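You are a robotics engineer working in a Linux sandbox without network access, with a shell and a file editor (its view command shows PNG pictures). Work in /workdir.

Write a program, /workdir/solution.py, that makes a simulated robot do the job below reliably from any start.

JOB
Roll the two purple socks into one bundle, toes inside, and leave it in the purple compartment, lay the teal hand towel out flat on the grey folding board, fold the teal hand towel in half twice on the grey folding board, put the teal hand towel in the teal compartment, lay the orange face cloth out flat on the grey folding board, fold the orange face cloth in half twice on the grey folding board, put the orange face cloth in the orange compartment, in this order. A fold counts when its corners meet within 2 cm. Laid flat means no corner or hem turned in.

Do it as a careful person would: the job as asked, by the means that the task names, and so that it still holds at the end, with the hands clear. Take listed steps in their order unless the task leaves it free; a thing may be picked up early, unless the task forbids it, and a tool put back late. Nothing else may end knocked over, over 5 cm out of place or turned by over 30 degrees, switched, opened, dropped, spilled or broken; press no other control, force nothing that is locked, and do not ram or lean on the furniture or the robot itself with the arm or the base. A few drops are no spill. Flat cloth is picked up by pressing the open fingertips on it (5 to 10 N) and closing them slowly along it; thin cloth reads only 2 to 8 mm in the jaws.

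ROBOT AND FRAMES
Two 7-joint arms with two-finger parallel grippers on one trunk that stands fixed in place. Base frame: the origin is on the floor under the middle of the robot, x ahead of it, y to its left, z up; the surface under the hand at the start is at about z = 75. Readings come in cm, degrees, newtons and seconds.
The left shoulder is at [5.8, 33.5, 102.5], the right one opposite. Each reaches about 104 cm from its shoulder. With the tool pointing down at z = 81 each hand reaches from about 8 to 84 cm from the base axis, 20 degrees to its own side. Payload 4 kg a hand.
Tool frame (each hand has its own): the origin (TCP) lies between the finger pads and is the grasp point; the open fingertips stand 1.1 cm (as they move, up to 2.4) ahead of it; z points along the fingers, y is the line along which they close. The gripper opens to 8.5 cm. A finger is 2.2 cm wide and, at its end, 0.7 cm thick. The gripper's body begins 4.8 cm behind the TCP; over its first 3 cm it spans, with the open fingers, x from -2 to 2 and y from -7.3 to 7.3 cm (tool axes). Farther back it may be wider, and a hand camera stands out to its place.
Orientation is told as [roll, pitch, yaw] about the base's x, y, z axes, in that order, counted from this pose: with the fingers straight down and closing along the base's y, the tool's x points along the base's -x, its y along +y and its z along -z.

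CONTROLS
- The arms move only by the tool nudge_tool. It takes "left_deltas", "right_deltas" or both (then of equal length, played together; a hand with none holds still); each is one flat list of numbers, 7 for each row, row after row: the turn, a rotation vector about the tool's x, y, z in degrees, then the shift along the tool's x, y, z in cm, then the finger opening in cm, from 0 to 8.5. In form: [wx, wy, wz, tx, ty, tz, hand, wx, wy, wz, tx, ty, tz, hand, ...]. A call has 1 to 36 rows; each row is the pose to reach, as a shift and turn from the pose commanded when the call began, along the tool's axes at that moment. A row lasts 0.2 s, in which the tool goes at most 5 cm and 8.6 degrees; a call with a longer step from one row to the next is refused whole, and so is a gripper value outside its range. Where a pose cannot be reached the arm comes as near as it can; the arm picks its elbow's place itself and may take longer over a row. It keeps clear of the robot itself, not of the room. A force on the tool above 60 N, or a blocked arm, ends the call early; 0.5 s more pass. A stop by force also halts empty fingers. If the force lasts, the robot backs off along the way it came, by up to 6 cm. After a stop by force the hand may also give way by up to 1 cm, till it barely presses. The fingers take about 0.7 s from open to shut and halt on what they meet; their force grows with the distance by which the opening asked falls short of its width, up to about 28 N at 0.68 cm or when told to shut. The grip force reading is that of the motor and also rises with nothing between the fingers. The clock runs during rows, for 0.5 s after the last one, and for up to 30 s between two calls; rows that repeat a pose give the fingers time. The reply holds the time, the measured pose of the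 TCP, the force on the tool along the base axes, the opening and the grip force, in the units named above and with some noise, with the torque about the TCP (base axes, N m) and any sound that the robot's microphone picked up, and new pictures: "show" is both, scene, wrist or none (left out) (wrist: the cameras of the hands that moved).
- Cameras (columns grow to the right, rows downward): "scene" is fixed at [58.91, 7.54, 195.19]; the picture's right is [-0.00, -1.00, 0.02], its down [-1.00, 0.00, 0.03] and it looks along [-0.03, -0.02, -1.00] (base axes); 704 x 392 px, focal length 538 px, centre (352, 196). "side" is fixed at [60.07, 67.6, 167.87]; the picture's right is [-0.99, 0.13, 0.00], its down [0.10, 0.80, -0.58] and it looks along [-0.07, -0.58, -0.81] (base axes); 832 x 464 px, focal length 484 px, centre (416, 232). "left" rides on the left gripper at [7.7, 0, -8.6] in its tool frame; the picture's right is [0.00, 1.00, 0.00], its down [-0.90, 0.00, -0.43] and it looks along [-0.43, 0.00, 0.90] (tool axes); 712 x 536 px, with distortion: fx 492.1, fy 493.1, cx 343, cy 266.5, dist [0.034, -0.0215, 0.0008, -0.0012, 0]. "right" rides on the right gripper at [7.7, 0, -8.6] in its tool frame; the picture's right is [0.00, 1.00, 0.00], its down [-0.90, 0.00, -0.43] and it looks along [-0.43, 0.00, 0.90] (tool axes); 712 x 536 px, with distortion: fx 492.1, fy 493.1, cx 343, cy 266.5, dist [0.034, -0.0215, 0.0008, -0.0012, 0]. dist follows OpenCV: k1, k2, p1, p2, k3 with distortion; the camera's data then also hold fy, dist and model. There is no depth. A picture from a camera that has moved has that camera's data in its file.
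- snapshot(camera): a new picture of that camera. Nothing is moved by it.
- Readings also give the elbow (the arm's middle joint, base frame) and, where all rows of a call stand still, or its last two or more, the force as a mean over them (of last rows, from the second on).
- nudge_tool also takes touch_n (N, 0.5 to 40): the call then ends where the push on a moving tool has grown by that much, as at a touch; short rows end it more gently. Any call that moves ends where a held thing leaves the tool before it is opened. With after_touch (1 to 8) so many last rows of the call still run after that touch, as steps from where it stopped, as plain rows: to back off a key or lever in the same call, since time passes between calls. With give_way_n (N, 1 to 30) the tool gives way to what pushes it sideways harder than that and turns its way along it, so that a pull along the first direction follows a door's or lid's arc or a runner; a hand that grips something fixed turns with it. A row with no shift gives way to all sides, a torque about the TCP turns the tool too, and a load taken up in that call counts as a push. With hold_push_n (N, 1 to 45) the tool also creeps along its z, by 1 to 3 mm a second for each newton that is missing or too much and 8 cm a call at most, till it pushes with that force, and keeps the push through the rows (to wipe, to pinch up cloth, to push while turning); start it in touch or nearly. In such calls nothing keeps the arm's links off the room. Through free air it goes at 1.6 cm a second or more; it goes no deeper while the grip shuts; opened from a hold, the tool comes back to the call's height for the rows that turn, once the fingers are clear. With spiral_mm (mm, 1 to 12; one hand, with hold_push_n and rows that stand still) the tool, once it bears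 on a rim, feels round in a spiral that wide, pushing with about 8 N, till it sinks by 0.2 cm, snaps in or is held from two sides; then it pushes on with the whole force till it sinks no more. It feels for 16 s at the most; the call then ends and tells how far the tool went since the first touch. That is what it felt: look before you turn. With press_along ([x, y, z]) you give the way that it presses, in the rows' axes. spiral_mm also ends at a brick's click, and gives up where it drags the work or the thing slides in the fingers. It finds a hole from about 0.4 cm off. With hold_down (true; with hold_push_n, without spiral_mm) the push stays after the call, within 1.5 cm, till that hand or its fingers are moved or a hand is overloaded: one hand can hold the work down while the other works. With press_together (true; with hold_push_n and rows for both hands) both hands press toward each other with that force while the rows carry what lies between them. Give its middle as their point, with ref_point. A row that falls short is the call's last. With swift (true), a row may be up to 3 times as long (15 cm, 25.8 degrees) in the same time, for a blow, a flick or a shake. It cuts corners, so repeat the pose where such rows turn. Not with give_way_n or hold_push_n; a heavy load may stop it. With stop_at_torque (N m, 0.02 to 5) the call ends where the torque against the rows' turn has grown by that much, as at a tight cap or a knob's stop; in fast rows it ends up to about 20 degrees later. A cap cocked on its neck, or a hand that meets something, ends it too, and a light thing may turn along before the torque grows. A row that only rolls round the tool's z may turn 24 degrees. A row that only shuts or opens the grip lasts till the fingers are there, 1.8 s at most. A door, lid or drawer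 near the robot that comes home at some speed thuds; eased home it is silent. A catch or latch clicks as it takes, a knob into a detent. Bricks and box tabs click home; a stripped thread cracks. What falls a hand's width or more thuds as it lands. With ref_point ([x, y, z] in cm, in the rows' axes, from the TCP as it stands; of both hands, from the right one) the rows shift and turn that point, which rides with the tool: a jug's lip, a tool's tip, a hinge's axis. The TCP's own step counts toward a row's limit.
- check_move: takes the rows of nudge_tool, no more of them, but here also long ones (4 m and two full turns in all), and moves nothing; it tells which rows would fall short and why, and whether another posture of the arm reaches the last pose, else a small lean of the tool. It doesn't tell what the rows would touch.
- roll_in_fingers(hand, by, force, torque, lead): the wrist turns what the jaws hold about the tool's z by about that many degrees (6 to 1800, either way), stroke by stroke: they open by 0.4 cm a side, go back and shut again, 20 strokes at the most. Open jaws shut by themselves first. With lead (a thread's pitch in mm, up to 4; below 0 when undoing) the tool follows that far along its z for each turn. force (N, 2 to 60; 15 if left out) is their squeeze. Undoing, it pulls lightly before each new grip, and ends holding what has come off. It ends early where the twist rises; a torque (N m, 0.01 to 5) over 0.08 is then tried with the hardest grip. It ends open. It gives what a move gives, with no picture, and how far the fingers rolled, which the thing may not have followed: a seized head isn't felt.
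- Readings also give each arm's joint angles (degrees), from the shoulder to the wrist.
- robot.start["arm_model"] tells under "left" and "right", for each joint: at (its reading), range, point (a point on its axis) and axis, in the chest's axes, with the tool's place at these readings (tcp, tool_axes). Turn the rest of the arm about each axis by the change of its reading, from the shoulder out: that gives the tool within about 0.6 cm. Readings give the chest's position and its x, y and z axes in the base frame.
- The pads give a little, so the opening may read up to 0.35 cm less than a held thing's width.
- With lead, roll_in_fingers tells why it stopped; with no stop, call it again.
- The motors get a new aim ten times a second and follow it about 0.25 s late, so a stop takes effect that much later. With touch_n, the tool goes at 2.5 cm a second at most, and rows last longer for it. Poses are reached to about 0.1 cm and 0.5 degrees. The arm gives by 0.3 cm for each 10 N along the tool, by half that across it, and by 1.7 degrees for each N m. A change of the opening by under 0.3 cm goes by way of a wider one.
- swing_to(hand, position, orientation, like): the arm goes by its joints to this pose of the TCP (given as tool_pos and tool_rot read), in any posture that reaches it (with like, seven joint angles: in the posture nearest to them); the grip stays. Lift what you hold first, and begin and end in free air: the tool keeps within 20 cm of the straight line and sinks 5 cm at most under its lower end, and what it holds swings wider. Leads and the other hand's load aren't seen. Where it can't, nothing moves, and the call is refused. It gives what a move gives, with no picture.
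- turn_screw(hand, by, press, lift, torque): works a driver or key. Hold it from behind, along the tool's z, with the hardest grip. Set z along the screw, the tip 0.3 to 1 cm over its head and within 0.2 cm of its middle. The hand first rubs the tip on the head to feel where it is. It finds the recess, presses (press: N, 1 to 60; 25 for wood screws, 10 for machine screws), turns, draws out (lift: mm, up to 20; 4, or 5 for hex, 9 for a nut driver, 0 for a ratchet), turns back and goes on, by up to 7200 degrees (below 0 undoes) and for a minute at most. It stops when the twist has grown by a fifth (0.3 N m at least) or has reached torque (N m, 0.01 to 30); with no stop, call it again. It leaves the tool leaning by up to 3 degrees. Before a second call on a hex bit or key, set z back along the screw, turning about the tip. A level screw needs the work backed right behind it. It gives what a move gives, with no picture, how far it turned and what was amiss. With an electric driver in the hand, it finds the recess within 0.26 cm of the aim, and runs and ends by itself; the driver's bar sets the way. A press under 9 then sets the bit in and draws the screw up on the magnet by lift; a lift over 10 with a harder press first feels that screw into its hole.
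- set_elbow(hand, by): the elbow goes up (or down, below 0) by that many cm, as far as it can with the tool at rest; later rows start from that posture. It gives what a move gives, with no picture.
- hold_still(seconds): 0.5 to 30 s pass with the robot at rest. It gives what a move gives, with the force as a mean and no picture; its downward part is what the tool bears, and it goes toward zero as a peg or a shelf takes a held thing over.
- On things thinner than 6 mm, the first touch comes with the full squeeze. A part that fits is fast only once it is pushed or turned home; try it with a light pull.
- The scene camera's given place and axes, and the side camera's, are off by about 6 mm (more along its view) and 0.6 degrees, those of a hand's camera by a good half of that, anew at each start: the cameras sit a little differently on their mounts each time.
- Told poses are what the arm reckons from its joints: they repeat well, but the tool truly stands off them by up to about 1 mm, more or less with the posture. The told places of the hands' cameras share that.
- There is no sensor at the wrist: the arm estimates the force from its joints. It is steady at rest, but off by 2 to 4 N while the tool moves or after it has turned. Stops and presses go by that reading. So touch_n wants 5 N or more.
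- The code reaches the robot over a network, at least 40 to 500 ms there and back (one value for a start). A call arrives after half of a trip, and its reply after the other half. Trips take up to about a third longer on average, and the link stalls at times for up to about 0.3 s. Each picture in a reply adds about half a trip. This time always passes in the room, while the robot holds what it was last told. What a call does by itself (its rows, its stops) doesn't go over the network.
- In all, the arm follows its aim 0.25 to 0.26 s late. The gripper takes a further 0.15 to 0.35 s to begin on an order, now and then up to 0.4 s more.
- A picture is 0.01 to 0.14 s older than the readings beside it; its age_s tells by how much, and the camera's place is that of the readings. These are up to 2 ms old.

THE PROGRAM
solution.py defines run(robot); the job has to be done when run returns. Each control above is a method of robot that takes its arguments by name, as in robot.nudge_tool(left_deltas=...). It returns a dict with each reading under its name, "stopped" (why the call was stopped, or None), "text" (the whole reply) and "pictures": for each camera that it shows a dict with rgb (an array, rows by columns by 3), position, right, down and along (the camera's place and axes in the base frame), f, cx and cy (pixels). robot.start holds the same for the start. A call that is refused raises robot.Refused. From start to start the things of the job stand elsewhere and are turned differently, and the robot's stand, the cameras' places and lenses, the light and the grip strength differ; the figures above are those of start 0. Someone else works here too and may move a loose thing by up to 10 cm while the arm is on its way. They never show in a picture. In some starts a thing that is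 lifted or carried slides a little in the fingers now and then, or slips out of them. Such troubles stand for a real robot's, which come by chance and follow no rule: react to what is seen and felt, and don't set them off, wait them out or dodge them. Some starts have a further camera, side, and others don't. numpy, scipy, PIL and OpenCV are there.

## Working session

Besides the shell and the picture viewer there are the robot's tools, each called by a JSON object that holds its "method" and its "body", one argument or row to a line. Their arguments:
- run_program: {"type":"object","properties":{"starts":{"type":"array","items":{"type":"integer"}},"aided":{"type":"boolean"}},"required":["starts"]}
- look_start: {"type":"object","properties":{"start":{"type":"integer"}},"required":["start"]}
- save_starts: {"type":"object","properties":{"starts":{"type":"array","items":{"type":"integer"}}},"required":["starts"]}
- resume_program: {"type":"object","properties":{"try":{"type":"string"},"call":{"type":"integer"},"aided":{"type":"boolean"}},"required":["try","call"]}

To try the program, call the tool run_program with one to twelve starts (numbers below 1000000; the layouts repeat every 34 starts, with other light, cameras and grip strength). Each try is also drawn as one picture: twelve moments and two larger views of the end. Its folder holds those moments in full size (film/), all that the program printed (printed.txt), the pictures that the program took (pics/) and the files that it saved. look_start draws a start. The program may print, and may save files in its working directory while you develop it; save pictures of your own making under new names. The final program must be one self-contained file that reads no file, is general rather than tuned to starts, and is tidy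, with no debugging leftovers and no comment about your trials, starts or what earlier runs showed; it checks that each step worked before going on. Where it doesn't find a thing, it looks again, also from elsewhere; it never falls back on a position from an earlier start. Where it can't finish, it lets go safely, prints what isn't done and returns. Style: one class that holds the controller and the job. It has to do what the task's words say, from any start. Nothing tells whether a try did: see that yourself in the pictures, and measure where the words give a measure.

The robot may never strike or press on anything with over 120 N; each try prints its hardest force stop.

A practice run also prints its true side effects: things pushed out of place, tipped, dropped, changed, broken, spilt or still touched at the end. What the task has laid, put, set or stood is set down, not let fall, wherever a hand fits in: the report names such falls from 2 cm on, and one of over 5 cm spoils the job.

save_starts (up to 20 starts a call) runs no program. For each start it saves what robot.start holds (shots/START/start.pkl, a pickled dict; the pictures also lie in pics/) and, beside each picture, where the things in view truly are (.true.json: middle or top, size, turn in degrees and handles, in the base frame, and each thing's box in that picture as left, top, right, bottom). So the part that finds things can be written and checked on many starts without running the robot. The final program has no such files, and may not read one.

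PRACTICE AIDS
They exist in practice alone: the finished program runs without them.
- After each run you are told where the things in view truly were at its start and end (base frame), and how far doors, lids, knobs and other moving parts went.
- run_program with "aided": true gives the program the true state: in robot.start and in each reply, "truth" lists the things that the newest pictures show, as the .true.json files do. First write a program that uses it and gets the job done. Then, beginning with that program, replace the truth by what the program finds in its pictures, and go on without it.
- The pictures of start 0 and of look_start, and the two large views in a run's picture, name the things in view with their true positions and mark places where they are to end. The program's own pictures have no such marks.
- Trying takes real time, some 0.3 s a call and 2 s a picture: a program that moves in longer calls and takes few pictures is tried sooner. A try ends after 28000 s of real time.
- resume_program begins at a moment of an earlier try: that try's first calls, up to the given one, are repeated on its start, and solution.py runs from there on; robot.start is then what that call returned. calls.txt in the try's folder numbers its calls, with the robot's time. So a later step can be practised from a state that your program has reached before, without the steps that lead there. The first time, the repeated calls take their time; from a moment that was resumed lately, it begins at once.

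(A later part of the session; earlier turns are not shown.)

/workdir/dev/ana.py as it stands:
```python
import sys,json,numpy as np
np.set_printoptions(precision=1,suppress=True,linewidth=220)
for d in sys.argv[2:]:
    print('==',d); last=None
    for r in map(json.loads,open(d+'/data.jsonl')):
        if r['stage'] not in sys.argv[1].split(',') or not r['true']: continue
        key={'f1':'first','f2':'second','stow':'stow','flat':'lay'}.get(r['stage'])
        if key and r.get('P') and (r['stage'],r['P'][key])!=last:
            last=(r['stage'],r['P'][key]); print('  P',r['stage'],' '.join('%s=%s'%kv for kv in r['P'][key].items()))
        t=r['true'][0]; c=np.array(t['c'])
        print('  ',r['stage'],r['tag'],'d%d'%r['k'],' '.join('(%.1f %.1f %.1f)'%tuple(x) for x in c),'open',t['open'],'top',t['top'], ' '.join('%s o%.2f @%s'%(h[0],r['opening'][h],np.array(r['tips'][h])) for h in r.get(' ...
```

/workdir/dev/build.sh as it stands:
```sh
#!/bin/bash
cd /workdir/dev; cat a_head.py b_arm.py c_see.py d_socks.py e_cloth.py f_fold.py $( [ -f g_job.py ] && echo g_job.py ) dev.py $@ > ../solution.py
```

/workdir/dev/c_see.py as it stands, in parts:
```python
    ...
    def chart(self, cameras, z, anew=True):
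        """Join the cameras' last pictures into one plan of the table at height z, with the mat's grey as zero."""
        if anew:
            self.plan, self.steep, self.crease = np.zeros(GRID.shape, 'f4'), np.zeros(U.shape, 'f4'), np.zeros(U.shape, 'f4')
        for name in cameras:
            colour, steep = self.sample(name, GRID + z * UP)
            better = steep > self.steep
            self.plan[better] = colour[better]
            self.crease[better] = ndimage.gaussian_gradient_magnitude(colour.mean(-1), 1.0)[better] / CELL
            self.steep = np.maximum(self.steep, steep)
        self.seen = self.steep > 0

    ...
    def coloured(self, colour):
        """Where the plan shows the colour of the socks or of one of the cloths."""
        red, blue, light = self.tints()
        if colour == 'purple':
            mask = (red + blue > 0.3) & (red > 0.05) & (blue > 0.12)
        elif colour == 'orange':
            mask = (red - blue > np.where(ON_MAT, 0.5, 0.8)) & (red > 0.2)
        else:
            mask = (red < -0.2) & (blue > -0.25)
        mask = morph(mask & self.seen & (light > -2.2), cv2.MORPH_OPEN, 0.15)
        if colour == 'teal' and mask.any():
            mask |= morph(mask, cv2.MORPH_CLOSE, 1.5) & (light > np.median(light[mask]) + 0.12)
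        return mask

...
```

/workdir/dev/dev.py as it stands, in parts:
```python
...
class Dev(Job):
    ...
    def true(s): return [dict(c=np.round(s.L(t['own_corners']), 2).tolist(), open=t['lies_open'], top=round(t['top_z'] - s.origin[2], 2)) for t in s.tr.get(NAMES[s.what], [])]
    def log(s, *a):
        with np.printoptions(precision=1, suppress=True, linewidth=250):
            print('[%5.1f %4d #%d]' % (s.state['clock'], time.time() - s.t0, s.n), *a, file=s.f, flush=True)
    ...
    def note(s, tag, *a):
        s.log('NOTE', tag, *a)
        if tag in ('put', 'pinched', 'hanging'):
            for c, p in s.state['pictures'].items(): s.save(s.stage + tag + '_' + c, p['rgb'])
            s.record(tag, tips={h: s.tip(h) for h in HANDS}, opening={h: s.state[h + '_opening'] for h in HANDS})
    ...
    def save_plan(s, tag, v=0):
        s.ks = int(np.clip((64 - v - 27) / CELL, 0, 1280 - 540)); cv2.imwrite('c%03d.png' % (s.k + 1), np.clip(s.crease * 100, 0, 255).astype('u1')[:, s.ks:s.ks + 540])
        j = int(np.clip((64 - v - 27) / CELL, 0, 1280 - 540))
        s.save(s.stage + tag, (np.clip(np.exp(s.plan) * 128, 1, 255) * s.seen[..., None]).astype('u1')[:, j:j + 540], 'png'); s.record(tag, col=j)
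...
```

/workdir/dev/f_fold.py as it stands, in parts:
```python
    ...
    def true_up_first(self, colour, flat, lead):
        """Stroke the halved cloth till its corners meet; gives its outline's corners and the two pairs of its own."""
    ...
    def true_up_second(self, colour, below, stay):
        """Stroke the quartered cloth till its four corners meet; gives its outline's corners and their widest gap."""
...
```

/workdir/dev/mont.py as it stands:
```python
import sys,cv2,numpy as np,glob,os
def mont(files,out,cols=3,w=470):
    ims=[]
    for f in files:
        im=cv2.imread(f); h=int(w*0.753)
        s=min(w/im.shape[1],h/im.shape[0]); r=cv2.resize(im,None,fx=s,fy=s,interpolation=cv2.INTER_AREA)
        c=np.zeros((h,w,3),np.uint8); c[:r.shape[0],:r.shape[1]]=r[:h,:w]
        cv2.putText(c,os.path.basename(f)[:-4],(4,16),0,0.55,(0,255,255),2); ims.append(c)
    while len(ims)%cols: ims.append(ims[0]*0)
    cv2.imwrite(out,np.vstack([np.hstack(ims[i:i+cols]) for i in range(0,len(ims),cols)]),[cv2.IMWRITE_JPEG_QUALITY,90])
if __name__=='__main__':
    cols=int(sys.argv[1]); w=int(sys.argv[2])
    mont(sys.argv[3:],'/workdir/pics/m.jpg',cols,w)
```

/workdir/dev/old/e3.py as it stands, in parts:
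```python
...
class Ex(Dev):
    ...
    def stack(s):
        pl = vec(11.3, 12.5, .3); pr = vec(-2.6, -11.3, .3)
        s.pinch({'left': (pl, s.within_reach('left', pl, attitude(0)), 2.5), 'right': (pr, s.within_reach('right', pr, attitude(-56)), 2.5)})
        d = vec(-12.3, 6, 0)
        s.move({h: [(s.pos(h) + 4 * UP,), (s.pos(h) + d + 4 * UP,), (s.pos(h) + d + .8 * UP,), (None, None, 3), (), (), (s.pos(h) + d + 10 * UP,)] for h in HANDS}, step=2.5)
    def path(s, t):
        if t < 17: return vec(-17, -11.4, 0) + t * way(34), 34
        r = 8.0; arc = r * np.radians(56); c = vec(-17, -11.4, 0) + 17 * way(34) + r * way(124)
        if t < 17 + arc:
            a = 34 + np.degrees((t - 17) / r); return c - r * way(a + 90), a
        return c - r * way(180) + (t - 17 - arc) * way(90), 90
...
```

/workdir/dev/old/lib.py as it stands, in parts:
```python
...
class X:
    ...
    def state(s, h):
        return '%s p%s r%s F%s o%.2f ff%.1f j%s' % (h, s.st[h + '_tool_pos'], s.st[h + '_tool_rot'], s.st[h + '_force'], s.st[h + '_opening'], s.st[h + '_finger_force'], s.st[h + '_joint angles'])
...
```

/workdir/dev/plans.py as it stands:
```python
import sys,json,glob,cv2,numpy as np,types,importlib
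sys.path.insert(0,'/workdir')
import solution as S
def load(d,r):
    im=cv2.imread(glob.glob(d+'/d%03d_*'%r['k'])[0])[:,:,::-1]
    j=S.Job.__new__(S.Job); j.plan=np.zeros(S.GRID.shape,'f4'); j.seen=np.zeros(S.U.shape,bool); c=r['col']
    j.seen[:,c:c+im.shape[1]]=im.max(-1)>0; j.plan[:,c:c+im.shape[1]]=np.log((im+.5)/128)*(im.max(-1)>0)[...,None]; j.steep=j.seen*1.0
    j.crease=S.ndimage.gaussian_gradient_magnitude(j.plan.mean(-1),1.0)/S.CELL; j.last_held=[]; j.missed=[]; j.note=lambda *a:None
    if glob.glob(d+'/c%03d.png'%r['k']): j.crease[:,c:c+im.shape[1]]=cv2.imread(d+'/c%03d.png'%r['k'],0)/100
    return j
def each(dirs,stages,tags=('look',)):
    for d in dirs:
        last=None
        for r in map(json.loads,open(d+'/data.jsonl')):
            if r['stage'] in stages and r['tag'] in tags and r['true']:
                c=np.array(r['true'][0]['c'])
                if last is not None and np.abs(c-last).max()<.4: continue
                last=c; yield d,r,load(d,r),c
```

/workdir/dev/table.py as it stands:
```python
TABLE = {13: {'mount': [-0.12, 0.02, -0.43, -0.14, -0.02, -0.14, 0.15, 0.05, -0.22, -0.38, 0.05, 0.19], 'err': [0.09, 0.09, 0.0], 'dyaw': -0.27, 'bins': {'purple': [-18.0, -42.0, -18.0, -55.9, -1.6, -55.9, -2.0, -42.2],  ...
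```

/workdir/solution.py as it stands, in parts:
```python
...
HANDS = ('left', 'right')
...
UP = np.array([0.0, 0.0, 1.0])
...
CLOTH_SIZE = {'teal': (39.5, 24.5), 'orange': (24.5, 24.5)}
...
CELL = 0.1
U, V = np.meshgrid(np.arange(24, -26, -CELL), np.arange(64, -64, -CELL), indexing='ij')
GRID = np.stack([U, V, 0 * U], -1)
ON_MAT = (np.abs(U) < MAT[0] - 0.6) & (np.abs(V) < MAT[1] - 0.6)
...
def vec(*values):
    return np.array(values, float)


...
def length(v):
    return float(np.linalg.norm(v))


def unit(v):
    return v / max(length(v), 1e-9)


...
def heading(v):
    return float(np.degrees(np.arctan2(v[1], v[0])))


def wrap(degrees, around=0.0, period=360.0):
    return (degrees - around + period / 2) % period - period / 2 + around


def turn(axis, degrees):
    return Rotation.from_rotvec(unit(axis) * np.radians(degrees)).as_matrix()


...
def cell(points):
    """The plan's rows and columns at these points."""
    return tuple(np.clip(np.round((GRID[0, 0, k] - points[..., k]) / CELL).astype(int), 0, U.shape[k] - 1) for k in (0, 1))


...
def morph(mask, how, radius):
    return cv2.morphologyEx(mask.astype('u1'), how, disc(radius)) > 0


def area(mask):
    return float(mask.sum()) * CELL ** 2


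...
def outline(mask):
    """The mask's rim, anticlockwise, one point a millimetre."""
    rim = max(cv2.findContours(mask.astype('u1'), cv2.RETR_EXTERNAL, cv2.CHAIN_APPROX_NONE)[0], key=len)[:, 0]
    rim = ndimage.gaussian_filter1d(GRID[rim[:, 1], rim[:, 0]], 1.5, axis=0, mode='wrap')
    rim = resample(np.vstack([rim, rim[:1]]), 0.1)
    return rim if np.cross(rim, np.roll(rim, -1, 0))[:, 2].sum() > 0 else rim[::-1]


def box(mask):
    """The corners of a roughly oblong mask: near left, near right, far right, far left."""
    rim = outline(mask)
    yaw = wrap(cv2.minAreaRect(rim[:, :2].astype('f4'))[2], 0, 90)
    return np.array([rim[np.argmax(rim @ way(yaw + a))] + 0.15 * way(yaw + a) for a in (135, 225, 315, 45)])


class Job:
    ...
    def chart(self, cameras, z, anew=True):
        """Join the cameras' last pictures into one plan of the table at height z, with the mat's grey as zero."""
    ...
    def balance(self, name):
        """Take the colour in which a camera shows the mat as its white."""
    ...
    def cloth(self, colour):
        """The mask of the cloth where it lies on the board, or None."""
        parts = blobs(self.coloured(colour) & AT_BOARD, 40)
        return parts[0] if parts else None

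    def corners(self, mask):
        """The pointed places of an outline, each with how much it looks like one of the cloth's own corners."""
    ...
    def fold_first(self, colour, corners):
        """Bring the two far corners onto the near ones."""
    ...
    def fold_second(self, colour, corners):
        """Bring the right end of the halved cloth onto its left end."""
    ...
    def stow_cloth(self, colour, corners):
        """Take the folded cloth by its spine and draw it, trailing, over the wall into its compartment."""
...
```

```bash
cd /workdir/dev; cat > e7.py <<'E'
def true_corners(s): return np.array(s.true()[0]['c'])
def spreadof(c): return np.linalg.norm(c[:, None, :2] - c[None, :, :2], axis=-1).max()
def draw(rng):
    c = lambda *a: a[rng.integers(len(a))]
    return dict(lay=dict(depth=2.4, drift=1, height=.7, shift=1, end=-12.5), first=dict(depth=2.7, drift=1), lead=0.9,
                second=dict(depth=3.6, cant=8, short=0.0, aside=3.0), stow=dict(depth=2.7))
def folds(s, colour, K):
    c0 = true_corners(s); order = [int(np.argmin(np.linalg.norm(c0 - k, axis=1))) for k in K]; s.order = order
    s.stage = 'f1'; lead = vec(0, -s.P['lead'], 0); s.log('P', s.P)
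    if not s.fold_first(colour, K, lead): return False
    got = s.true_up_first(colour, K, lead)
    if not got: return False
    s.stage = 'f2'
    if not s.fold_second(colour, *got, 1): return False
    packet, gap = s.true_up_second(colour, got[1][1], 1)
    if gap > 5: return False
    s.stage = 'stow'
    if not s.stow_cloth(colour, packet, 1): return False
    c = true_corners(s)[order][[1, 2, 3, 0]]; s.log('STOWERR', (c[1:] - c[0])[:, :2].ravel(), 'spread %.2f' % spreadof(c), 'at', c[0])
    return True
def resumed(s):
    for n, t in TABLE.items():
        for clock, colour in t['clocks'].items():
            if abs(clock - s.state['clock']) < .12:
                b = s.tr['grey folding boardT'][0]; s.axes = turn(UP, wrap(b['yaw'] + 90 - t['dyaw'])); s.origin = np.array(b['top']) - s.axes @ t['err']
                s.mount = dict(left=np.array(t['mount'][:6]), right=np.array(t['mount'][6:])); s.bins = {c: np.c_[np.reshape(k, (4, 2)), np.zeros(4)] for c, k in t['bins'].items()}
                for h in HANDS: s.balance(h)
                s.what = colour; s.log('RESUMED', n, colour, time.strftime('%X')); return colour
def run(robot):
    s = Dev(robot); rng = np.random.default_rng(0)
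    try:
        colour = resumed(s); s.P = draw(rng); s.chart(HANDS, 0.5); s.stage = 'flat'; s.save_plan('look')
        folds(s, colour, box(s.cloth(colour))); s.log('END', time.strftime('%X'))
    except Exception: s.log(traceback.format_exc())
E
python - <<'E'
s=open('/workdir/dev/dev.py').read()
s=s.replace("""        if tag in ('put',""","""        if tag == 'first' and s.true(): c = np.array(s.true()[0]['c'])[s.order]; s.log('F1ERR', (c[3] - c[0])[:2], (c[2] - c[1])[:2], 'true', c[[0, 3, 1, 2], :2].ravel())
        if tag == 'second' and s.true(): c = np.array(s.true()[0]['c'])[s.order][[1, 2, 3, 0]]; s.log('F2ERR', (c[1:] - c[0])[:, :2].ravel(), 'spread %.2f' % spreadof(c), 'true', c[:, :2].ravel())
        if tag in ('put',""")
open('/workdir/dev/dev.py','w').write(s)
E
./build.sh table.py e7.py; python -c "import ast;ast.parse(open('../solution.py').read())"; cat fake.py t_fake.py
```

```text
"""kinematic stand-in for the robot, to catch coding errors before a real try"""
import sys,os; sys.path.insert(0,'/workdir/dev')
from truth import *
import cv2
from scipy.spatial.transform import Rotation as Rot
R0=np.diag([-1.,1,-1])
class Refused(Exception): pass
G=np.array([128,135,143.])
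def col(a,b,l=0): return tuple(float(x) for x in np.clip((G+4)*np.exp([a+l,l,b+l])-4,0,255))
TEAL,ORANGE,PURPLE=col(-.42,-.05,-.08),col(.41,-.55,-.06),col(.21,.34,-.5)
def rect(u,v,a,b): return [(u-a/2,v-b/2),(u+a/2,v-b/2),(u+a/2,v+b/2),(u-a/2,v+b/2)]
BASE=[(col(.21,-.37),rect(0,0,38,44)),(col(0,0),rect(0,0,36,42)),(col(-.57,-.06,-.2),rect(7.6,-40.3,16.6,30.8)),(col(.52,-.78),rect(-9.6,-33.1,16.6,16.3)),(col(.3,.45,-.6),rect(-9.6,-48.8,16.6,13.9))]
SOCK=np.array([(-17,-11.4),(-12,-13),(5,-1.6),(5,21),(-3.3,21),(-3.3,2.8),(-16.6,-6.2)])
class Fake:
    Refused=Refused
    def __init__(s,i):
        s.start=start(i); T=truth(i); s.start['truth']=[t for k,v in T.items() for t in (v.values() if k=='purple sock' else [v])]
        s.st={k:v for k,v in s.start.items() if k!='pictures'}; s.b=T['grey folding boardT']; s.polys=[]; s.hook=None; s.lean=[]
    def pic(s,h):
        if h not in('left','right'): return s.start['pictures'][h]
        R=Rot.from_euler('xyz',s.st[h+'_tool_rot'],degrees=True).as_matrix()@R0; c=dict(s.start['pictures'][h]); c['dist']=np.zeros(5)
        c['position']=np.array(s.st[h+'_tool_pos'])+R@[7.7,0,-8.6]; c['right']=R@[0,1,0]; c['down']=R@[-.9026,0,-.4305]; c['along']=R@[-.4305,0,.9026]
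        T=np.full((800,1600,3),col(.28,-.38,-.4),'u1'); a=np.radians(s.b['yaw']+90); A=np.array([[np.cos(a),np.sin(a)],[-np.sin(a),np.cos(a)]])
        for k,P in BASE+s.polys: cv2.fillPoly(T,[np.round((np.array(P)[:,::-1]+(80,40))*10).astype('i4')],k)
        x,y=np.meshgrid((np.arange(712)-c['cx'])/c['f'],(np.arange(536)-c['cy'])/c['fy']); d=x[...,None]*c['right']+y[...,None]*c['down']+c['along']
        p=c['position']+[.2,-.2,0]; t=(76.2-p[2])/np.minimum(d[...,2],-1e-3); P=((p+t[...,None]*d)[...,:2]-s.b['top'][:2])@A.T
        c['rgb']=cv2.remap(T,((P[...,1]+80)*10).astype('f4'),((P[...,0]+40)*10).astype('f4'),1); return c
    def joints(s,h):
        R=Rot.from_euler('xyz',s.st[h+'_tool_rot'],degrees=True).as_matrix()@R0; g=1 if h=='left' else -1
        y=(np.degrees(np.arctan2(R[1,1],R[0,1]))-90)*g; s.st[h+'_joint angles']=[0,30,-20,80,0,70,150-((y+30)%360-30)]
    def swing_to(s,hand,position,orientation,like):
        s.st[hand+'_tool_pos']=position; s.st[hand+'_tool_rot']=orientation; s.joints(hand); return dict(s.st,text='',pictures={})
    def nudge_tool(s,show=None,**a):
        hs=[h for h in('left','right') if h+'_deltas' in a]; stop=None
        assert len({len(a[h+'_deltas']) for h in hs})==1
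        for h in hs:
            D=np.array(a[h+'_deltas']).reshape(-1,7); assert len(D)<=36 and np.isfinite(D).all()
            m=3 if a.get('swift') else 1; E=np.vstack([np.zeros(7),D]); Q=Rot.from_rotvec(E[:,:3],degrees=True)
            assert np.linalg.norm(np.diff(E[:,3:6],axis=0),axis=1).max()<=5*m and np.degrees((Q[:-1].inv()*Q[1:]).magnitude()).max()<=8.6*m
            if 'touch_n' in a: D=D[:max(1,len(D)*4//10)]; Q=Q[:len(D)+1]; stop='stopped in row %d'%len(D)
            R=Rot.from_euler('xyz',s.st[h+'_tool_rot'],degrees=True).as_matrix()@R0
            s.st[h+'_tool_pos']=(np.array(s.st[h+'_tool_pos'])+R@D[-1,3:6]).tolist(); s.st[h+'_tool_rot']=Rot.from_matrix(R@Q[-1].as_matrix()@R0).as_euler('xyz',degrees=True).tolist(); s.st[h+'_opening']=max(D[-1,6],.4); s.joints(h)
        s.st['clock']+=len(D)*.2+.8
        return dict(s.st,text='',stopped=stop,pictures={h:s.pic(h) for h in (hs if show else [])})
    def snapshot(s,camera): return dict(s.st,text='',pictures={camera:s.pic(camera)})
import sys,os; sys.path.insert(0,'/workdir/dev'); sys.path.insert(0,'/workdir')
os.makedirs('/tmp/t',exist_ok=True); os.chdir('/tmp/t')
from fake import *; import solution as S
r=Fake(int(sys.argv[1])); r.polys=[(TEAL,rect(8,35,16,16)),(ORANGE,rect(-8,35,16,16))]
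s=S.Dev(r); s.P=S.draw(np.random.default_rng(0)); s.P['fix']=(1,1,3); s.survey(); s.find_sorter()
def after(name,polys):
    f=getattr(s,name); polys=list(polys)
    def g(*a,**k):
        x=f(*a,**k)
        if polys: r.polys=polys.pop(0)
        return x
    setattr(s,name,g)
after('let_go',[[(TEAL,p)] for p in ([(-5,18),(-9,-10),(0,-19),(8,-12)],[(-15,-16),(-15,19),(10,19),(10,-18)],rect(-3,0,24.5,39.5),rect(-9,0,12.5,39.5),rect(-9,10,12.5,20))])
cs=[[(-15,19,0),(-15,-19,0),(9,-19,0),(9,19,0)]]+[[(-15,19,0),(-15,-19,0),(-14,-19,0),(-15,19,0)]]*2+[[(-15,19,0),(-15,18,0),(-14,18,0),(-15,19,0)]]*9
S.true_corners=lambda s: np.array(cs.pop(0),float)
s.what='teal'; s.fetch('teal'); print(S.cycle(s,'teal',None)); s.clear()
```

{"method": "resume_program", "body": {
  "try": "008_start25",
  "call": 54,
  "aided": true
}}

```text
start 25: the program ran to its end; ended at 253 s after 32 calls; force stops 0; side effects: none; picture: runs/009_start25/film.png
truly, at the start (base frame, cm): purple compartment top [53.9, -50.0, 75.5], turned -90.0 degrees; purple sock middle [59.7, 1.7, 76.5], its own corners (two of the hem, then the upper outer ends) [[46.5, -12.2, 76.8], [67.6, -2.5, 76.3], [68.6, 19.9, 76.4], [60.5, 19.9, 76.7]], the middle of its top edge [57.6, 0.3, 76.4], 100% lying open; purple sock middle [72.5, -4.3, 76.5], its own corners (two of the hem, then the upper outer ends) [[59.3, -18.2, 76.8], [80.4, -8.5, 76.3], [81.4, 13.9, 76.4], [73.3, 13.9, 76.7]], the middle of its top edge [70.4, -5.7, 76.4], 100% lying open; teal hand towel middle [69.9, 33.9, 77.1], its own corners [[58.3, 43.0, 76.2], [61.1, 25.2, 75.7], [76.0, 25.0, 79.9], [78.4, 43.1, 77.6]], 36% lying open; grey folding board top [63.5, -1.2, 76.2], turned -90.0 degrees; teal compartment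 top [71.1, -41.5, 75.5], turned -90.0 degrees; orange face cloth middle [51.4, 33.9, 77.0], its own corners [[56.3, 41.8, 81.5], [45.4, 43.0, 76.6], [46.4, 28.7, 80.9], [56.6, 25.2, 75.7]], 44% lying open; orange compartment top [53.9, -34.3, 75.5], turned -90.0 degrees; cream wash tray middle [61.5, 34.1, 76.7], turned -90.0 degrees; grey folding board middle [63.5, -1.2, 75.6], turned -90.0 degrees
truly, at the end (base frame, cm): purple compartment top [53.9, -50.0, 75.5], turned -90.0 degrees; purple sock middle [60.4, 66.6, 80.7], its own corners (two of the hem, then the upper outer ends) [[58.7, 59.6, 76.9], [63.9, 71.6, 79.2], [56.6, 75.5, 79.3], [53.9, 69.1, 79.9]], the middle of its top edge [61.6, 65.4, 80.9], 40% lying open; purple sock middle [51.6, -71.9, 77.8], its own corners (two of the hem, then the upper outer ends) [[43.8, -66.7, 75.1], [53.9, -77.3, 80.1], [54.7, -70.0, 78.1], [55.2, -67.5, 76.4]], the middle of its top edge [53.6, -71.5, 78.9], 37% lying open; teal hand towel middle [72.6, -46.1, 77.6], its own corners [[63.8, -53.2, 78.4], [65.2, -53.4, 78.5], [65.3, -54.0, 76.9], [65.3, -52.0, 76.6]], 23% lying open; grey folding board top [63.5, -1.2, 76.2], turned -90.0 degrees; teal compartment top [71.1, -41.5, 75.5], turned -90.0 degrees; orange face cloth middle [51.7, 33.9, 76.9], its own corners [[59.4, 42.0, 80.8], [45.4, 43.0, 76.5], [46.3, 28.7, 80.8], [56.7, 25.2, 75.6]], 51% lying open; orange compartment top [53.9, -34.3, 75.5], turned -90.0 degrees; wooden linen sorter middle [62.5, -41.5, 76.6], turned -90.0 degrees; cream wash tray middle [61.5, 34.1, 76.7], turned -90.0 degrees; purple end cap middle [68.0, -69.0, 77.4], turned -90.0 degrees; air diffuser middle [55.0, -69.0, 76.9], turned -90.0 degrees; bristle barrel middle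 [68.0, -78.0, 81.2], turned -90.0 degrees; mica sleeve middle [55.0, -78.0, 80.0], turned -90.0 degrees; folded grey t-shirt middle [52.1, 70.0, 78.1], turned -89.0 degrees; folded grey t-shirt middle [51.6, 69.4, 76.0], turned -91.0 degrees
```

{"method": "resume_program", "body": {
  "try": "008_start18",
  "call": 59,
  "aided": true
}}

```text
start 18: the program ran to its end; ended at 277 s after 32 calls; force stops 0; side effects: none; picture: runs/010_start18/film.png
truly, at the start (base frame, cm): purple compartment top [43.9, -40.0, 75.5], turned -90.0 degrees; purple sock middle [49.7, 11.7, 76.5], its own corners (two of the hem, then the upper outer ends) [[36.5, -2.2, 76.8], [57.6, 7.5, 76.3], [58.6, 29.9, 76.4], [50.5, 29.9, 76.7]], the middle of its top edge [47.6, 10.3, 76.4], 100% lying open; purple sock middle [62.5, 5.7, 76.5], its own corners (two of the hem, then the upper outer ends) [[49.3, -8.2, 76.8], [70.4, 1.5, 76.3], [71.4, 23.9, 76.4], [63.3, 23.9, 76.7]], the middle of its top edge [60.4, 4.3, 76.4], 100% lying open; teal hand towel middle [62.7, 45.2, 77.1], its own corners [[51.1, 54.3, 76.2], [53.9, 36.5, 75.7], [68.8, 36.3, 79.9], [71.2, 54.3, 77.6]], 36% lying open; grey folding board top [53.5, 8.8, 76.2], turned -90.0 degrees; teal compartment top [61.1, -31.5, 75.5], turned -90.0 degrees; orange face cloth middle [44.2, 45.3, 77.0], its own corners [[49.1, 53.1, 81.5], [38.2, 54.4, 76.6], [39.1, 40.1, 80.9], [49.4, 36.5, 75.7]], 44% lying open; orange compartment top [43.9, -24.3, 75.5], turned -90.0 degrees; cream wash tray middle [54.3, 45.4, 76.7], turned -90.0 degrees; grey folding board middle [53.5, 8.8, 75.6], turned -90.0 degrees
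truly, at the end (base frame, cm): purple compartment top [43.9, -40.0, 75.5], turned -90.0 degrees; purple sock middle [52.4, 75.3, 79.1], its own corners (two of the hem, then the upper outer ends) [[48.6, 69.6, 76.1], [53.2, 77.6, 75.1], [48.2, 84.3, 79.4], [46.6, 78.2, 80.8]], the middle of its top edge [54.9, 71.6, 79.9], 48% lying open; purple sock middle [40.9, -62.0, 77.6], its own corners (two of the hem, then the upper outer ends) [[29.5, -62.2, 75.1], [46.2, -65.8, 82.3], [46.2, -57.9, 77.8], [40.6, -57.0, 76.8]], the middle of its top edge [43.0, -60.0, 78.9], 41% lying open; teal hand towel middle [62.7, 45.2, 77.1], its own corners [[49.4, 53.4, 75.8], [53.9, 36.5, 75.6], [68.8, 36.3, 79.9], [71.2, 54.4, 77.5]], 37% lying open; grey folding board top [53.5, 8.8, 76.2], turned -90.0 degrees; teal compartment top [61.1, -31.5, 75.5], turned -90.0 degrees; orange face cloth middle [44.4, -24.8, 77.3], its own corners [[37.6, -28.2, 76.7], [38.4, -29.9, 76.3], [38.0, -30.9, 77.6], [38.8, -29.8, 78.2]], 25% lying open; orange compartment top [43.9, -24.3, 75.5], turned -90.0 degrees; cream wash tray middle [54.3, 45.4, 76.7], turned -90.0 degrees; wooden linen sorter middle [52.5, -31.5, 76.6], turned -90.0 degrees; air diffuser middle [45.0, -59.0, 76.9], turned -90.0 degrees; purple end cap middle [58.0, -59.0, 77.4], turned -90.0 degrees; mica sleeve middle [45.0, -68.0, 80.0], turned -90.0 degrees; folded grey t-shirt middle [42.1, 80.0, 78.1], turned -89.0 degrees; folded grey t-shirt middle [41.6, 79.4, 76.0], turned -91.0 degrees
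```

```bash
cd /workdir/runs; for d in 009_start25 010_start18; do grep -E "RESUMED|END|ERR|NOTE (first|second)|Trace|Error|!|FAILED" $d/log.txt | cut -c1-200; done; cd ../dev; python ana.py f1,f2,stow ../runs/009_start25 ../runs/010_start18 | cut -c1-170; ls ../runs/009_start25; python mont.py 4 400 ../runs/009_start25/d*stow* ../runs/010_start18/d*stow*
```

```text
[160.9    0 #0] RESUMED 25 teal 10:04:25
[178.0   58 #6] NOTE first [-14.9  19.7 -14.9  17.6 -14.3 -19.7 -14.2 -20.4] 2.103071560353128
[178.0   58 #6] F1ERR [-0.  -2.2] [ 0.6 -0.7] true [-15.   19.8 -15.   17.6 -15.1 -19.5 -14.5 -20.2]
[188.2   85 #11] NOTE first [-14.9  19.8 -14.4  19.  -14.2 -19.7 -14.3 -20.4] 0.9833672261234294
[188.2   85 #11] F1ERR [ 0.5 -0.8] [ 0.6 -0.6] true [-15.   19.9 -14.5  19.1 -15.1 -19.5 -14.5 -20.1]
[214.4  154 #20] NOTE second [-14.2 -19.7 -14.3 -20.4 -14.4 -19.  -15.5 -18.2] 2.5059928172283565 [ 0.7 -1.5  0. ]
[214.4  154 #20] F2ERR [ 0.6 -0.6  0.4  0.7 -0.6  1.4] spread 2.34 true [-15.2 -19.6 -14.6 -20.2 -14.8 -18.9 -15.8 -18.2]
[224.6  179 #25] NOTE second [-14.2 -19.7 -14.3 -20.4 -14.6 -20.6 -14.9 -20.6] 1.0938447765437964 [0.5 0.5 0. ]
[224.6  179 #25] F2ERR [ 1.3 -2.   1.1 -0.9  0.3 -0.7] spread 2.39 true [-15.1 -19.6 -13.8 -21.6 -14.  -20.5 -14.8 -20.3]
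[252.8  283 #32] STOWERR [-0.  -2.  -0.1 -1.4 -1.5 -1.2] spread 2.00 at [  1.3 -50.7   0.4]
[252.8  283 #32] END 10:09:08
[189.1    0 #0] RESUMED 18 orange 10:18:38
[209.7   80 #8] NOTE first [-14.9   6.6 -14.9   5.6 -13.9 -17.4 -14.  -18.5] 1.1114003855829766
[209.7   80 #8] F1ERR [ 0.2 -1.1] [ 0.4 -0.8] true [-15.1   6.7 -14.9   5.6 -14.5 -17.8 -14.1 -18.6]
[229.8  134 #15] NOTE second [-13.9 -17.4 -14.  -18.5 -13.9 -15.9 -14.8 -15.1] 3.492849839314646 [ 0.4 -2.4  0. ]
[229.8  134 #15] F2ERR [ 0.5 -0.9  1.1  0.8 -0.1  2.4] spread 3.36 true [-14.7 -17.8 -14.2 -18.7 -13.6 -17.  -14.8 -15.4]
[241.0  177 #20] NOTE second [-13.9 -17.4 -14.  -18.5 -13.3 -19.8 -14.3 -18.1] 2.4948119490999514 [-0.1  1.   0. ]
[241.0  177 #20] F2ERR [ 0.9 -2.2  1.1 -1.1  0.  -0.4] spread 2.37 true [-14.5 -18.  -13.6 -20.2 -13.4 -19.1 -14.5 -18.4]
[250.8  212 #25] NOTE second [-13.9 -17.4 -14.  -18.5 -13.4 -19.4 -14.9 -16.2] 3.5632728974940533 [ 0.2 -0.1  0. ]
[250.8  212 #25] F2ERR [ 0.9 -1.9  1.2 -0.5 -0.5  1.2] spread 3.41 true [-14.6 -17.9 -13.7 -19.8 -13.4 -18.4 -15.1 -16.7]
[276.9  324 #32] STOWERR [-0.4 -1.   0.4  0.1 -0.8  1.7] spread 2.73 at [-15.3 -38.8   0.1]
[276.9  324 #32] END 10:24:02
== ../runs/009_start25
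  P f1 depth=2.7 drift=1
   f1 pinched d3 (-14.9 19.7 0.3) (7.0 18.3 1.8) (7.1 -19.6 1.4) (-15.0 -19.5 1.2) open 0.92 top 2.28 l o0.45 @[ 7.  17.5  0.5] r o0.38 @[  7.1 -18.6   0.6]
   f1 put d5 (-15.0 19.7 0.3) (-13.2 17.9 2.1) (-13.1 -20.3 1.8) (-15.1 -19.6 0.7) open 0.47 top 2.88 l o0.29 @[-13.1  17.1   0.8] r o0.38 @[-13.  -19.2   1. ]
   f1 look d6 (-15.0 19.8 0.3) (-15.0 17.6 1.5) (-14.5 -20.2 1.4) (-15.1 -19.5 0.9) open 0.49 top 2.18 
   f1 look d7 (-15.0 19.9 0.3) (-14.5 19.1 1.5) (-14.5 -20.1 1.4) (-15.1 -19.5 0.9) open 0.51 top 2.18 
  P f2 depth=3.6 cant=8 short=0.0 aside=3.0
   f2 pinched d8 (-13.1 17.2 2.3) (-13.9 16.4 3.1) (-14.5 -20.2 1.4) (-15.1 -19.5 0.9) open 0.49 top 3.08 l o0.80 @[-11.6  16.5   0.6]
   f2 put d9 (-14.3 -16.0 2.5) (-14.2 -17.3 3.5) (-14.6 -20.2 1.1) (-15.2 -19.5 0.6) open 0.27 top 3.88 l o0.77 @[-11.5 -16.3   1.8]
   f2 at d10 (-15.8 -18.2 2.3) (-14.8 -18.9 1.6) (-14.6 -20.2 0.9) (-15.2 -19.6 0.6) open 0.27 top 3.48 
   f2 at d11 (-14.8 -20.3 2.1) (-14.0 -20.5 1.4) (-13.8 -21.6 0.5) (-15.1 -19.6 0.7) open 0.26 top 3.48 
  P stow depth=2.7
   stow pinched d12 (-15.6 -20.1 2.5) (-14.6 -20.1 3.3) (-14.5 -20.9 1.6) (-14.9 -19.8 0.9) open 0.22 top 4.78 r o1.28 @[-12.7 -18.5   0.4]
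   stow hanging d14 (-9.0 -10.1 26.3) (-8.0 -10.1 27.2) (-7.9 -10.9 25.5) (-8.3 -9.8 24.7) open 0.12 top 28.38 r o1.25 @[-6.  -8.6 24.3]
   stow put d16 (0.5 -52.1 2.0) (1.5 -52.1 2.8) (1.5 -52.8 1.1) (1.0 -51.5 0.7) open 0.2 top 4.48 r o1.22 @[  3.3 -50.4  -0.1]
   stow at d17 (-0.2 -51.9 2.2) (1.2 -52.1 2.3) (1.3 -52.7 0.7) (1.3 -50.7 0.4) open 0.23 top 4.08 
== ../runs/010_start18
  P f1 depth=2.7 drift=1
   f1 pinched d3 (-15.0 6.7 0.7) (-14.5 -17.7 1.0) (7.9 -16.9 0.6) (7.8 6.5 1.4) open 0.96 top 1.42 l o0.36 @[7.8 4.6 0.4] r o0.28 @[  7.9 -15.7   0.5]
   f1 put d5 (-15.1 6.7 0.4) (-14.5 -17.7 0.9) (-12.7 -17.7 1.0) (-13.3 5.8 1.8) open 0.5 top 2.02 l o0.36 @[-13.2   4.    0.8] r o0.24 @[-12.7 -16.6   0.9]
   f1 look d6 (-15.1 6.7 0.6) (-14.5 -17.8 1.0) (-14.1 -18.6 1.3) (-14.9 5.6 1.3) open 0.53 top 1.72 
  P f2 depth=3.6 cant=8 short=0.0 aside=3.0
   f2 pinched d7 (-14.4 3.1 2.3) (-14.5 -17.8 1.0) (-14.1 -18.6 1.3) (-14.0 2.8 3.3) open 0.49 top 3.32 l o0.72 @[-11.8   3.3   0.6]
   f2 put d8 (-13.8 -14.0 3.3) (-14.6 -17.8 0.7) (-14.1 -18.7 1.0) (-13.6 -14.7 4.0) open 0.3 top 5.22 l o0.64 @[-11.1 -13.9   1.7]
   f2 at d9 (-14.8 -15.4 2.3) (-14.7 -17.8 0.7) (-14.2 -18.7 1.0) (-13.6 -17.0 1.8) open 0.3 top 3.92 
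   f2 at d10 (-14.5 -18.4 2.3) (-14.5 -18.0 0.8) (-13.6 -20.2 0.5) (-13.4 -19.1 1.6) open 0.28 top 3.32 
   f2 at d11 (-15.1 -16.7 2.1) (-14.6 -17.9 0.8) (-13.7 -19.8 0.6) (-13.4 -18.4 1.7) open 0.3 top 3.62 
  P stow depth=2.7
   stow pinched d12 (-13.1 -18.3 1.3) (-13.9 -18.8 0.7) (-14.2 -18.6 2.9) (-12.9 -18.0 3.4) open 0.22 top 5.22 r o1.00 @[-11.7 -17.1   0.8]
   stow hanging d14 (-7.3 -12.0 18.9) (-8.1 -12.1 18.1) (-8.4 -12.2 20.4) (-7.1 -11.6 20.9) open 0.17 top 22.42 r o0.96 @[ -5.8 -10.8  18.4]
   stow put d16 (-15.1 -38.2 0.7) (-15.9 -38.2 0.0) (-16.3 -38.4 2.2) (-14.9 -37.9 2.7) open 0.21 top 4.72 r o0.96 @[-13.7 -37.1   0.2]
   stow at d17 (-16.1 -37.1 0.5) (-15.3 -38.8 0.1) (-15.7 -39.8 1.4) (-14.9 -38.7 2.0) open 0.25 top 3.52 
c001.png
c006.png
c007.png
c010.png
c011.png
c017.png
calls.txt
d001_flatlook.png
d002_f1pinched_right.jpg
d003_f1pinched_left.jpg
d004_f1put_right.jpg
d005_f1put_left.jpg
d006_f1look.png
d007_f1look.png
d008_f2pinched_left.jpg
d009_f2put_left.jpg
d010_f2at.png
d011_f2at.png
d012_stowpinched_right.jpg
d013_stowhanging_scene.jpg
d014_stowhanging_right.jpg
d015_stowput_scene.jpg
d016_stowput_right.jpg
d017_stowat.png
data.jsonl
film
film.png
log.txt
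pics
printed.txt
solution.py
```

View /workdir/pics/m.jpg

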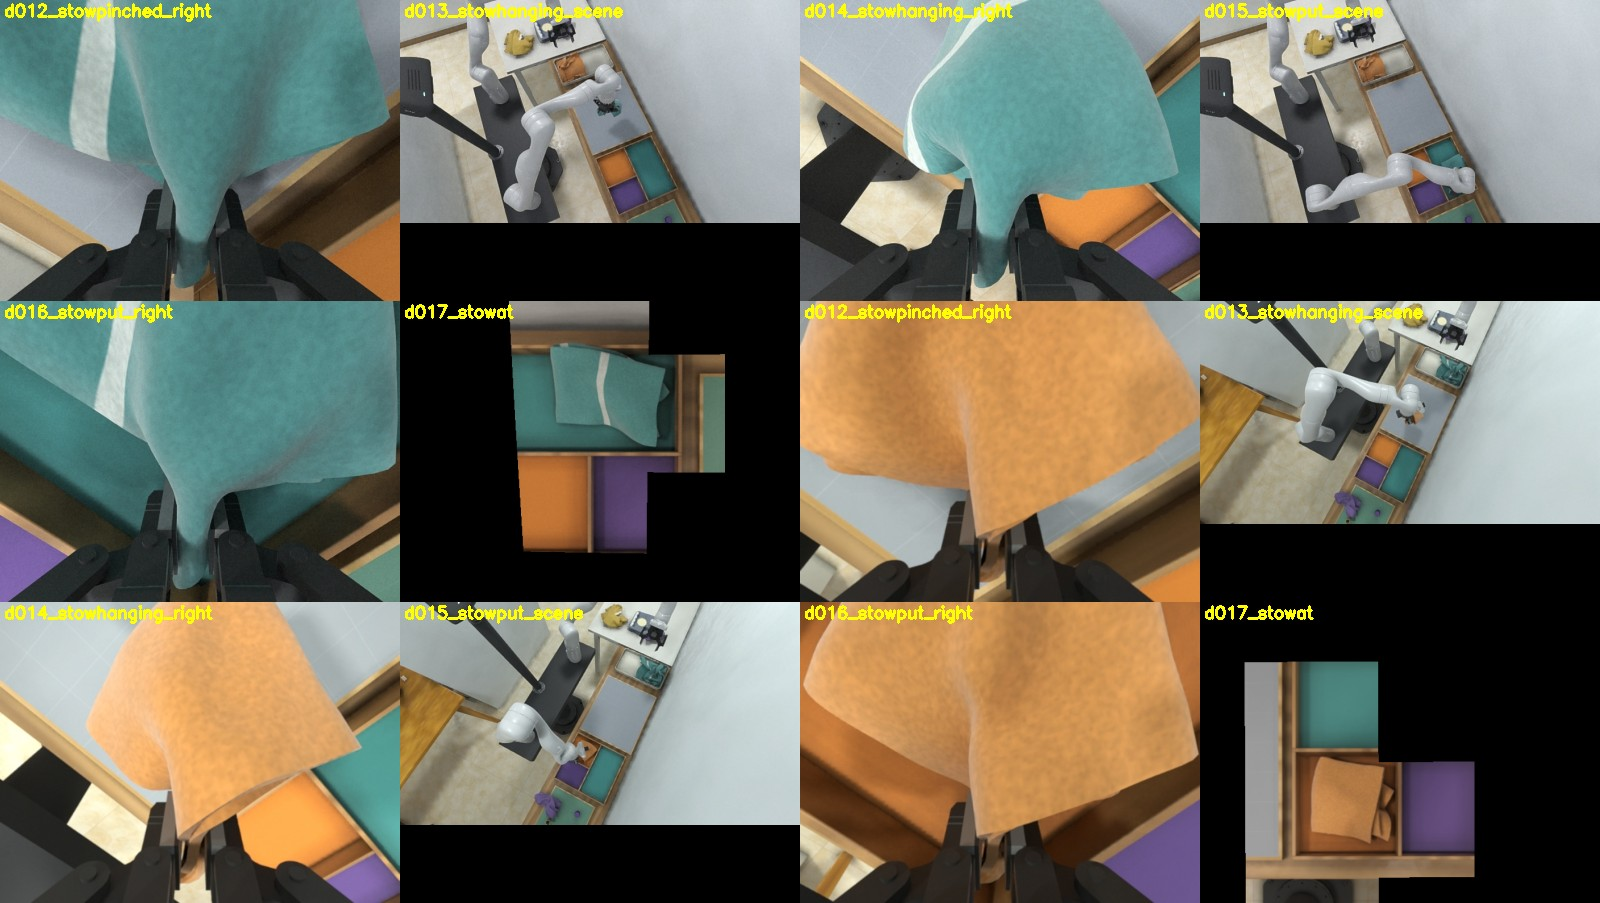

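```bash
cd /workdir/dev; python - <<'E'
s=open('c_see.py').read()
s=s.replace("""            better = steep > self.steep
""","""            better, both = steep > self.steep, (np.minimum(steep, self.steep) > 0.7)
            if area(both) > 50:
                colour += np.median(self.plan[both] - colour[both])
""")
s=s.replace("""            mask |= morph(mask, cv2.MORPH_CLOSE, 1.5) & (light > np.median(light[mask]) + 0.12)
""","""            total, weight = (cv2.blur(k.astype('f4'), (41, 41)) for k in (light * mask, mask))
            mask |= morph(mask, cv2.MORPH_CLOSE, 1.5) & (light > total / (weight + 1e-6) + 0.12)
""")
open('c_see.py','w').write(s)
E
./build.sh table.py e7.py
cat > t_set.py <<'E'
"""dataset of flatten looks -> set.pkl"""
from plans import *
from solution import *
import re,pickle
out=[]
for d in sorted(sum([glob.glob('/workdir/runs/%s_start*'%r) for r in sys.argv[1:]],[])):
    L=open(d+'/log.txt').read().split('\n'); info={}; held=[]; span=0; sp=0
    for l in L:
        if 'NOTE span' in l: sp=float(l.split()[-1])
        if ' . nudge ' in l and 'swift' not in l and 'hold_push' not in l:
            g=[([float(x) for x in b.split()],float(o)) for b,o in re.findall(r' [lr] \[([^\]]*)\] F \[[^\]]*\] o([\d.]+)',l)]
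            if g and all(p[2]<5 and .09<o<2 for p,o in g):
                held=[vec(p[0],p[1]-np.sign(p[1])*.5,0) for p,o in g]; span=sp if len(g)==2 else 0; sp=0
        m=re.search(r'TRUE look d(\d+)',l)
        if m: info[int(m.group(1))]=(held,span)
    for _,r,job,c in each([d],('flat',)):
        other=job.coloured('teal' if r['what']=='orange' else 'orange')&ON_MAT
        m=job.cloth(r['what'])
        if m is None or area(other)>60 or len(r['true'])!=1: continue
        job.crease=job.crease.astype('f2'); job.plan=job.plan.astype('f2')[:,370:910]
        out.append(dict(d=d,k=r['k'],what=r['what'],c=c,open=r['true'][0]['open'],mask=np.packbits(m),crease=job.crease,plan=job.plan,seen=np.packbits(job.seen),held=info[r['k']][0],span=info[r['k']][1]))
pickle.dump(out,open('/tmp/set.pkl','wb')); print(len(out), sum(o['what']=='teal' for o in out))
E
time python t_set.py 007 008
```

```text
230 153
real	0m44.112s
user	0m37.394s
sys	0m5.717s
```

```bash
cd /workdir/dev; cat > t_fit.py <<'E'
import pickle,sys; sys.path.insert(0,'/workdir')
from solution import *
np.set_printoptions(precision=2,suppress=True,linewidth=200)
D=pickle.load(open('/tmp/set.pkl','rb'))
def job_of(o):
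    j=Job.__new__(Job); j.crease=o['crease'].astype('f4'); j.seen=np.unpackbits(o['seen'])[:U.size].reshape(U.shape)>0
    j.plan=np.zeros(GRID.shape,'f4'); j.plan[:,370:910]=o['plan']; return j,np.unpackbits(o['mask'])[:U.size].reshape(U.shape)>0
if __name__=='__main__':
  for o in D:
    j,m=job_of(o); rim=outline(m); K=j.corners(m); light=ndimage.gaussian_filter(j.plan.mean(-1),.7)
    t=np.roll(rim,-4,0)-np.roll(rim,4,0); n=np.cross(UP,t/np.linalg.norm(t,axis=1)[:,None])
    prof=np.stack([light[cell(rim+x*n)] for x in (-.9,-.5,-.2,.15,.35,.6,1.0,1.5)],1)
    to_edge=ndimage.distance_transform_edt((j.crease<0.3)&morph(m,cv2.MORPH_ERODE,0.1))*CELL
    for k in K:
        i=k['index']; P=np.roll(prof,-i,0); a=np.roll(rim,-i,0)-rim[i]
        k['prof']=np.stack([np.median(P[12:42],0),np.median(P[-42:-12],0)])
        k['hems']=[unit(a[s*50]-a[s*6]) for s in (1,-1)]
        k['bend']=[abs(wrap(heading(a[s*60]-a[s*30])-heading(a[s*30]-a[s*4]))) for s in (1,-1)]
        dist=np.linalg.norm(o['c'][:,:2]-k['place'][:2],axis=1); k['id']=int(dist.argmin()); k['dist']=dist.min()
    o['K']=K; o['area']=area(m); o['ur']=(U[m].min(),U[m].max()); o['mid']=GRID[m].mean(0); o['pairs']={}
    for a,one in enumerate(K):
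        for b,other in enumerate(K):
            if a==b: continue
            along=unit(other['place']-one['place']); arc=np.roll(rim,-one['index'],0)[:(other['index']-one['index'])%len(rim)]
            o['pairs'][a,b]=dict(off=np.abs(np.cross(arc-one['place'],along)[:,2]).max(),arc=len(arc)*.1,covered=np.mean(to_edge[cell(np.linspace(one['place'],other['place']))]>1.2))
    for key in ('crease','plan','seen'): o[key]=None
  pickle.dump(D,open('/tmp/set2.pkl','wb'))
E
time python t_fit.py
cat > t_fit2.py <<'E'
import pickle,sys; sys.path.insert(0,'/workdir')
from solution import *
np.set_printoptions(precision=2,suppress=True,linewidth=200)
D=pickle.load(open('/tmp/set2.pkl','rb'))
def logit(X,y,lam=1.):
    mu,sd=X.mean(0),X.std(0)+1e-9; Z=np.c_[(X-mu)/sd,np.ones(len(X))]
    w=optimize.minimize(lambda w:(np.logaddexp(0,Z@w)-y*(Z@w)).sum()+lam*(w[:-1]**2).sum()/2,np.zeros(Z.shape[1]),jac=lambda w:Z.T@(1/(1+np.exp(-Z@w))-y)+lam*np.r_[w[:-1],0]).x
    return np.r_[w[:-1]/sd,w[-1]-(w[:-1]*mu/sd).sum()],w
def feats(o,k):
    sp,pt,pl,cut=k['x']; P=k['prof']; hd=min([length(k['place']-h) for h in o['held']]+[99])
    rim=P[:,4]-P[:,7]; rim2=P[:,3]-P[:,6]; sh=P[:,2]-P[:,0]; sh2=P[:,1]-P[:,0]
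    return dict(spread=abs(sp-86),point=pt,plain=min(pl,3.5),cut=cut*1.,rimmin=rim.min(),rimmax=rim.max(),rim2min=rim2.min(),rim2max=rim2.max(),shmin=sh.min(),shmax=sh.max(),sh2=sh2.mean(),bend=min(max(k['bend']),50),bendmin=min(k['bend']),held=(hd<6.5)*1.,far=min(o['ur'][1]-k['place'][0],12)*(len(o['held'])==2),out=length(k['place']-o['mid'])/np.hypot(*CLOTH_SIZE[o['what']]),teal=(o['what']=='teal')*1.)
if __name__=='__main__':
    F=[(feats(o,k),k['dist']<2.0,n) for n,o in enumerate(D) if o['open']<.88 for k in o['K']]; y=np.array([f[1] for f in F])*1.; g=np.array([hash(D[f[2]]['d'])%5 for f in F]); print(len(F),y.mean())
    def cv(names):
        X=np.array([[f[0][n] for n in names] for f in F]); p=np.zeros(len(y))
        for i in range(5): w,_=logit(X[g!=i],y[g!=i]); p[g==i]=X[g==i]@w[:-1]+w[-1]
        return (np.logaddexp(0,p)-y*p).mean(),(p[y>0][:,None]>p[y==0][None]).mean()
    base=['spread','point','plain','cut']; print(cv(base))
    for _ in range(6):
        r=sorted((cv(base+[n]),n) for n in F[0][0] if n not in base); print([(n,round(a[0],3),round(a[1],3)) for a,n in r[:4]]); base.append(r[0][1])
    print(base,*logit(np.array([[f[0][n] for n in base] for f in F]),y))
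E
python t_fit2.py
```

```text
938 0.5053304904051172
(np.float64(0.5510621751597312), np.float64(0.8015013458460644))
[('shmin', np.float64(0.524), np.float64(0.823)), ('shmax', np.float64(0.526), np.float64(0.823)), ('out', np.float64(0.526), np.float64(0.82)), ('sh2', np.float64(0.534), np.float64(0.816))]
[('out', np.float64(0.506), np.float64(0.836)), ('shmax', np.float64(0.515), np.float64(0.831)), ('rim2max', np.float64(0.521), np.float64(0.825)), ('bendmin', np.float64(0.522), np.float64(0.827))]
[('shmax', np.float64(0.493), np.float64(0.847)), ('held', np.float64(0.501), np.float64(0.84)), ('bendmin', np.float64(0.504), np.float64(0.838)), ('sh2', np.float64(0.504), np.float64(0.837))]
[('held', np.float64(0.489), np.float64(0.85)), ('rimmax', np.float64(0.49), np.float64(0.849)), ('bendmin', np.float64(0.491), np.float64(0.849)), ('rim2max', np.float64(0.492), np.float64(0.847))]
[('rimmax', np.float64(0.485), np.float64(0.852)), ('bendmin', np.float64(0.486), np.float64(0.852)), ('rim2max', np.float64(0.488), np.float64(0.851)), ('sh2', np.float64(0.489), np.float64(0.851))]
[('bendmin', np.float64(0.481), np.float64(0.857)), ('sh2', np.float64(0.485), np.float64(0.853)), ('rim2max', np.float64(0.486), np.float64(0.852)), ('bend', np.float64(0.486), np.float64(0.853))]
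['spread', 'point', 'plain', 'cut', 'shmin', 'out', 'shmax', 'held', 'rimmax', 'bendmin'] [-0.01 -0.04  0.62 -1.41 -1.44  7.26 -2.47 -0.72  2.27  0.02  0.2 ] [-0.24 -0.83  0.7  -0.39 -0.29  0.72 -0.55 -0.35  0.31  0.24 -0.03]
real	0m18.769s
user	0m17.607s
sys	0m1.410s
```

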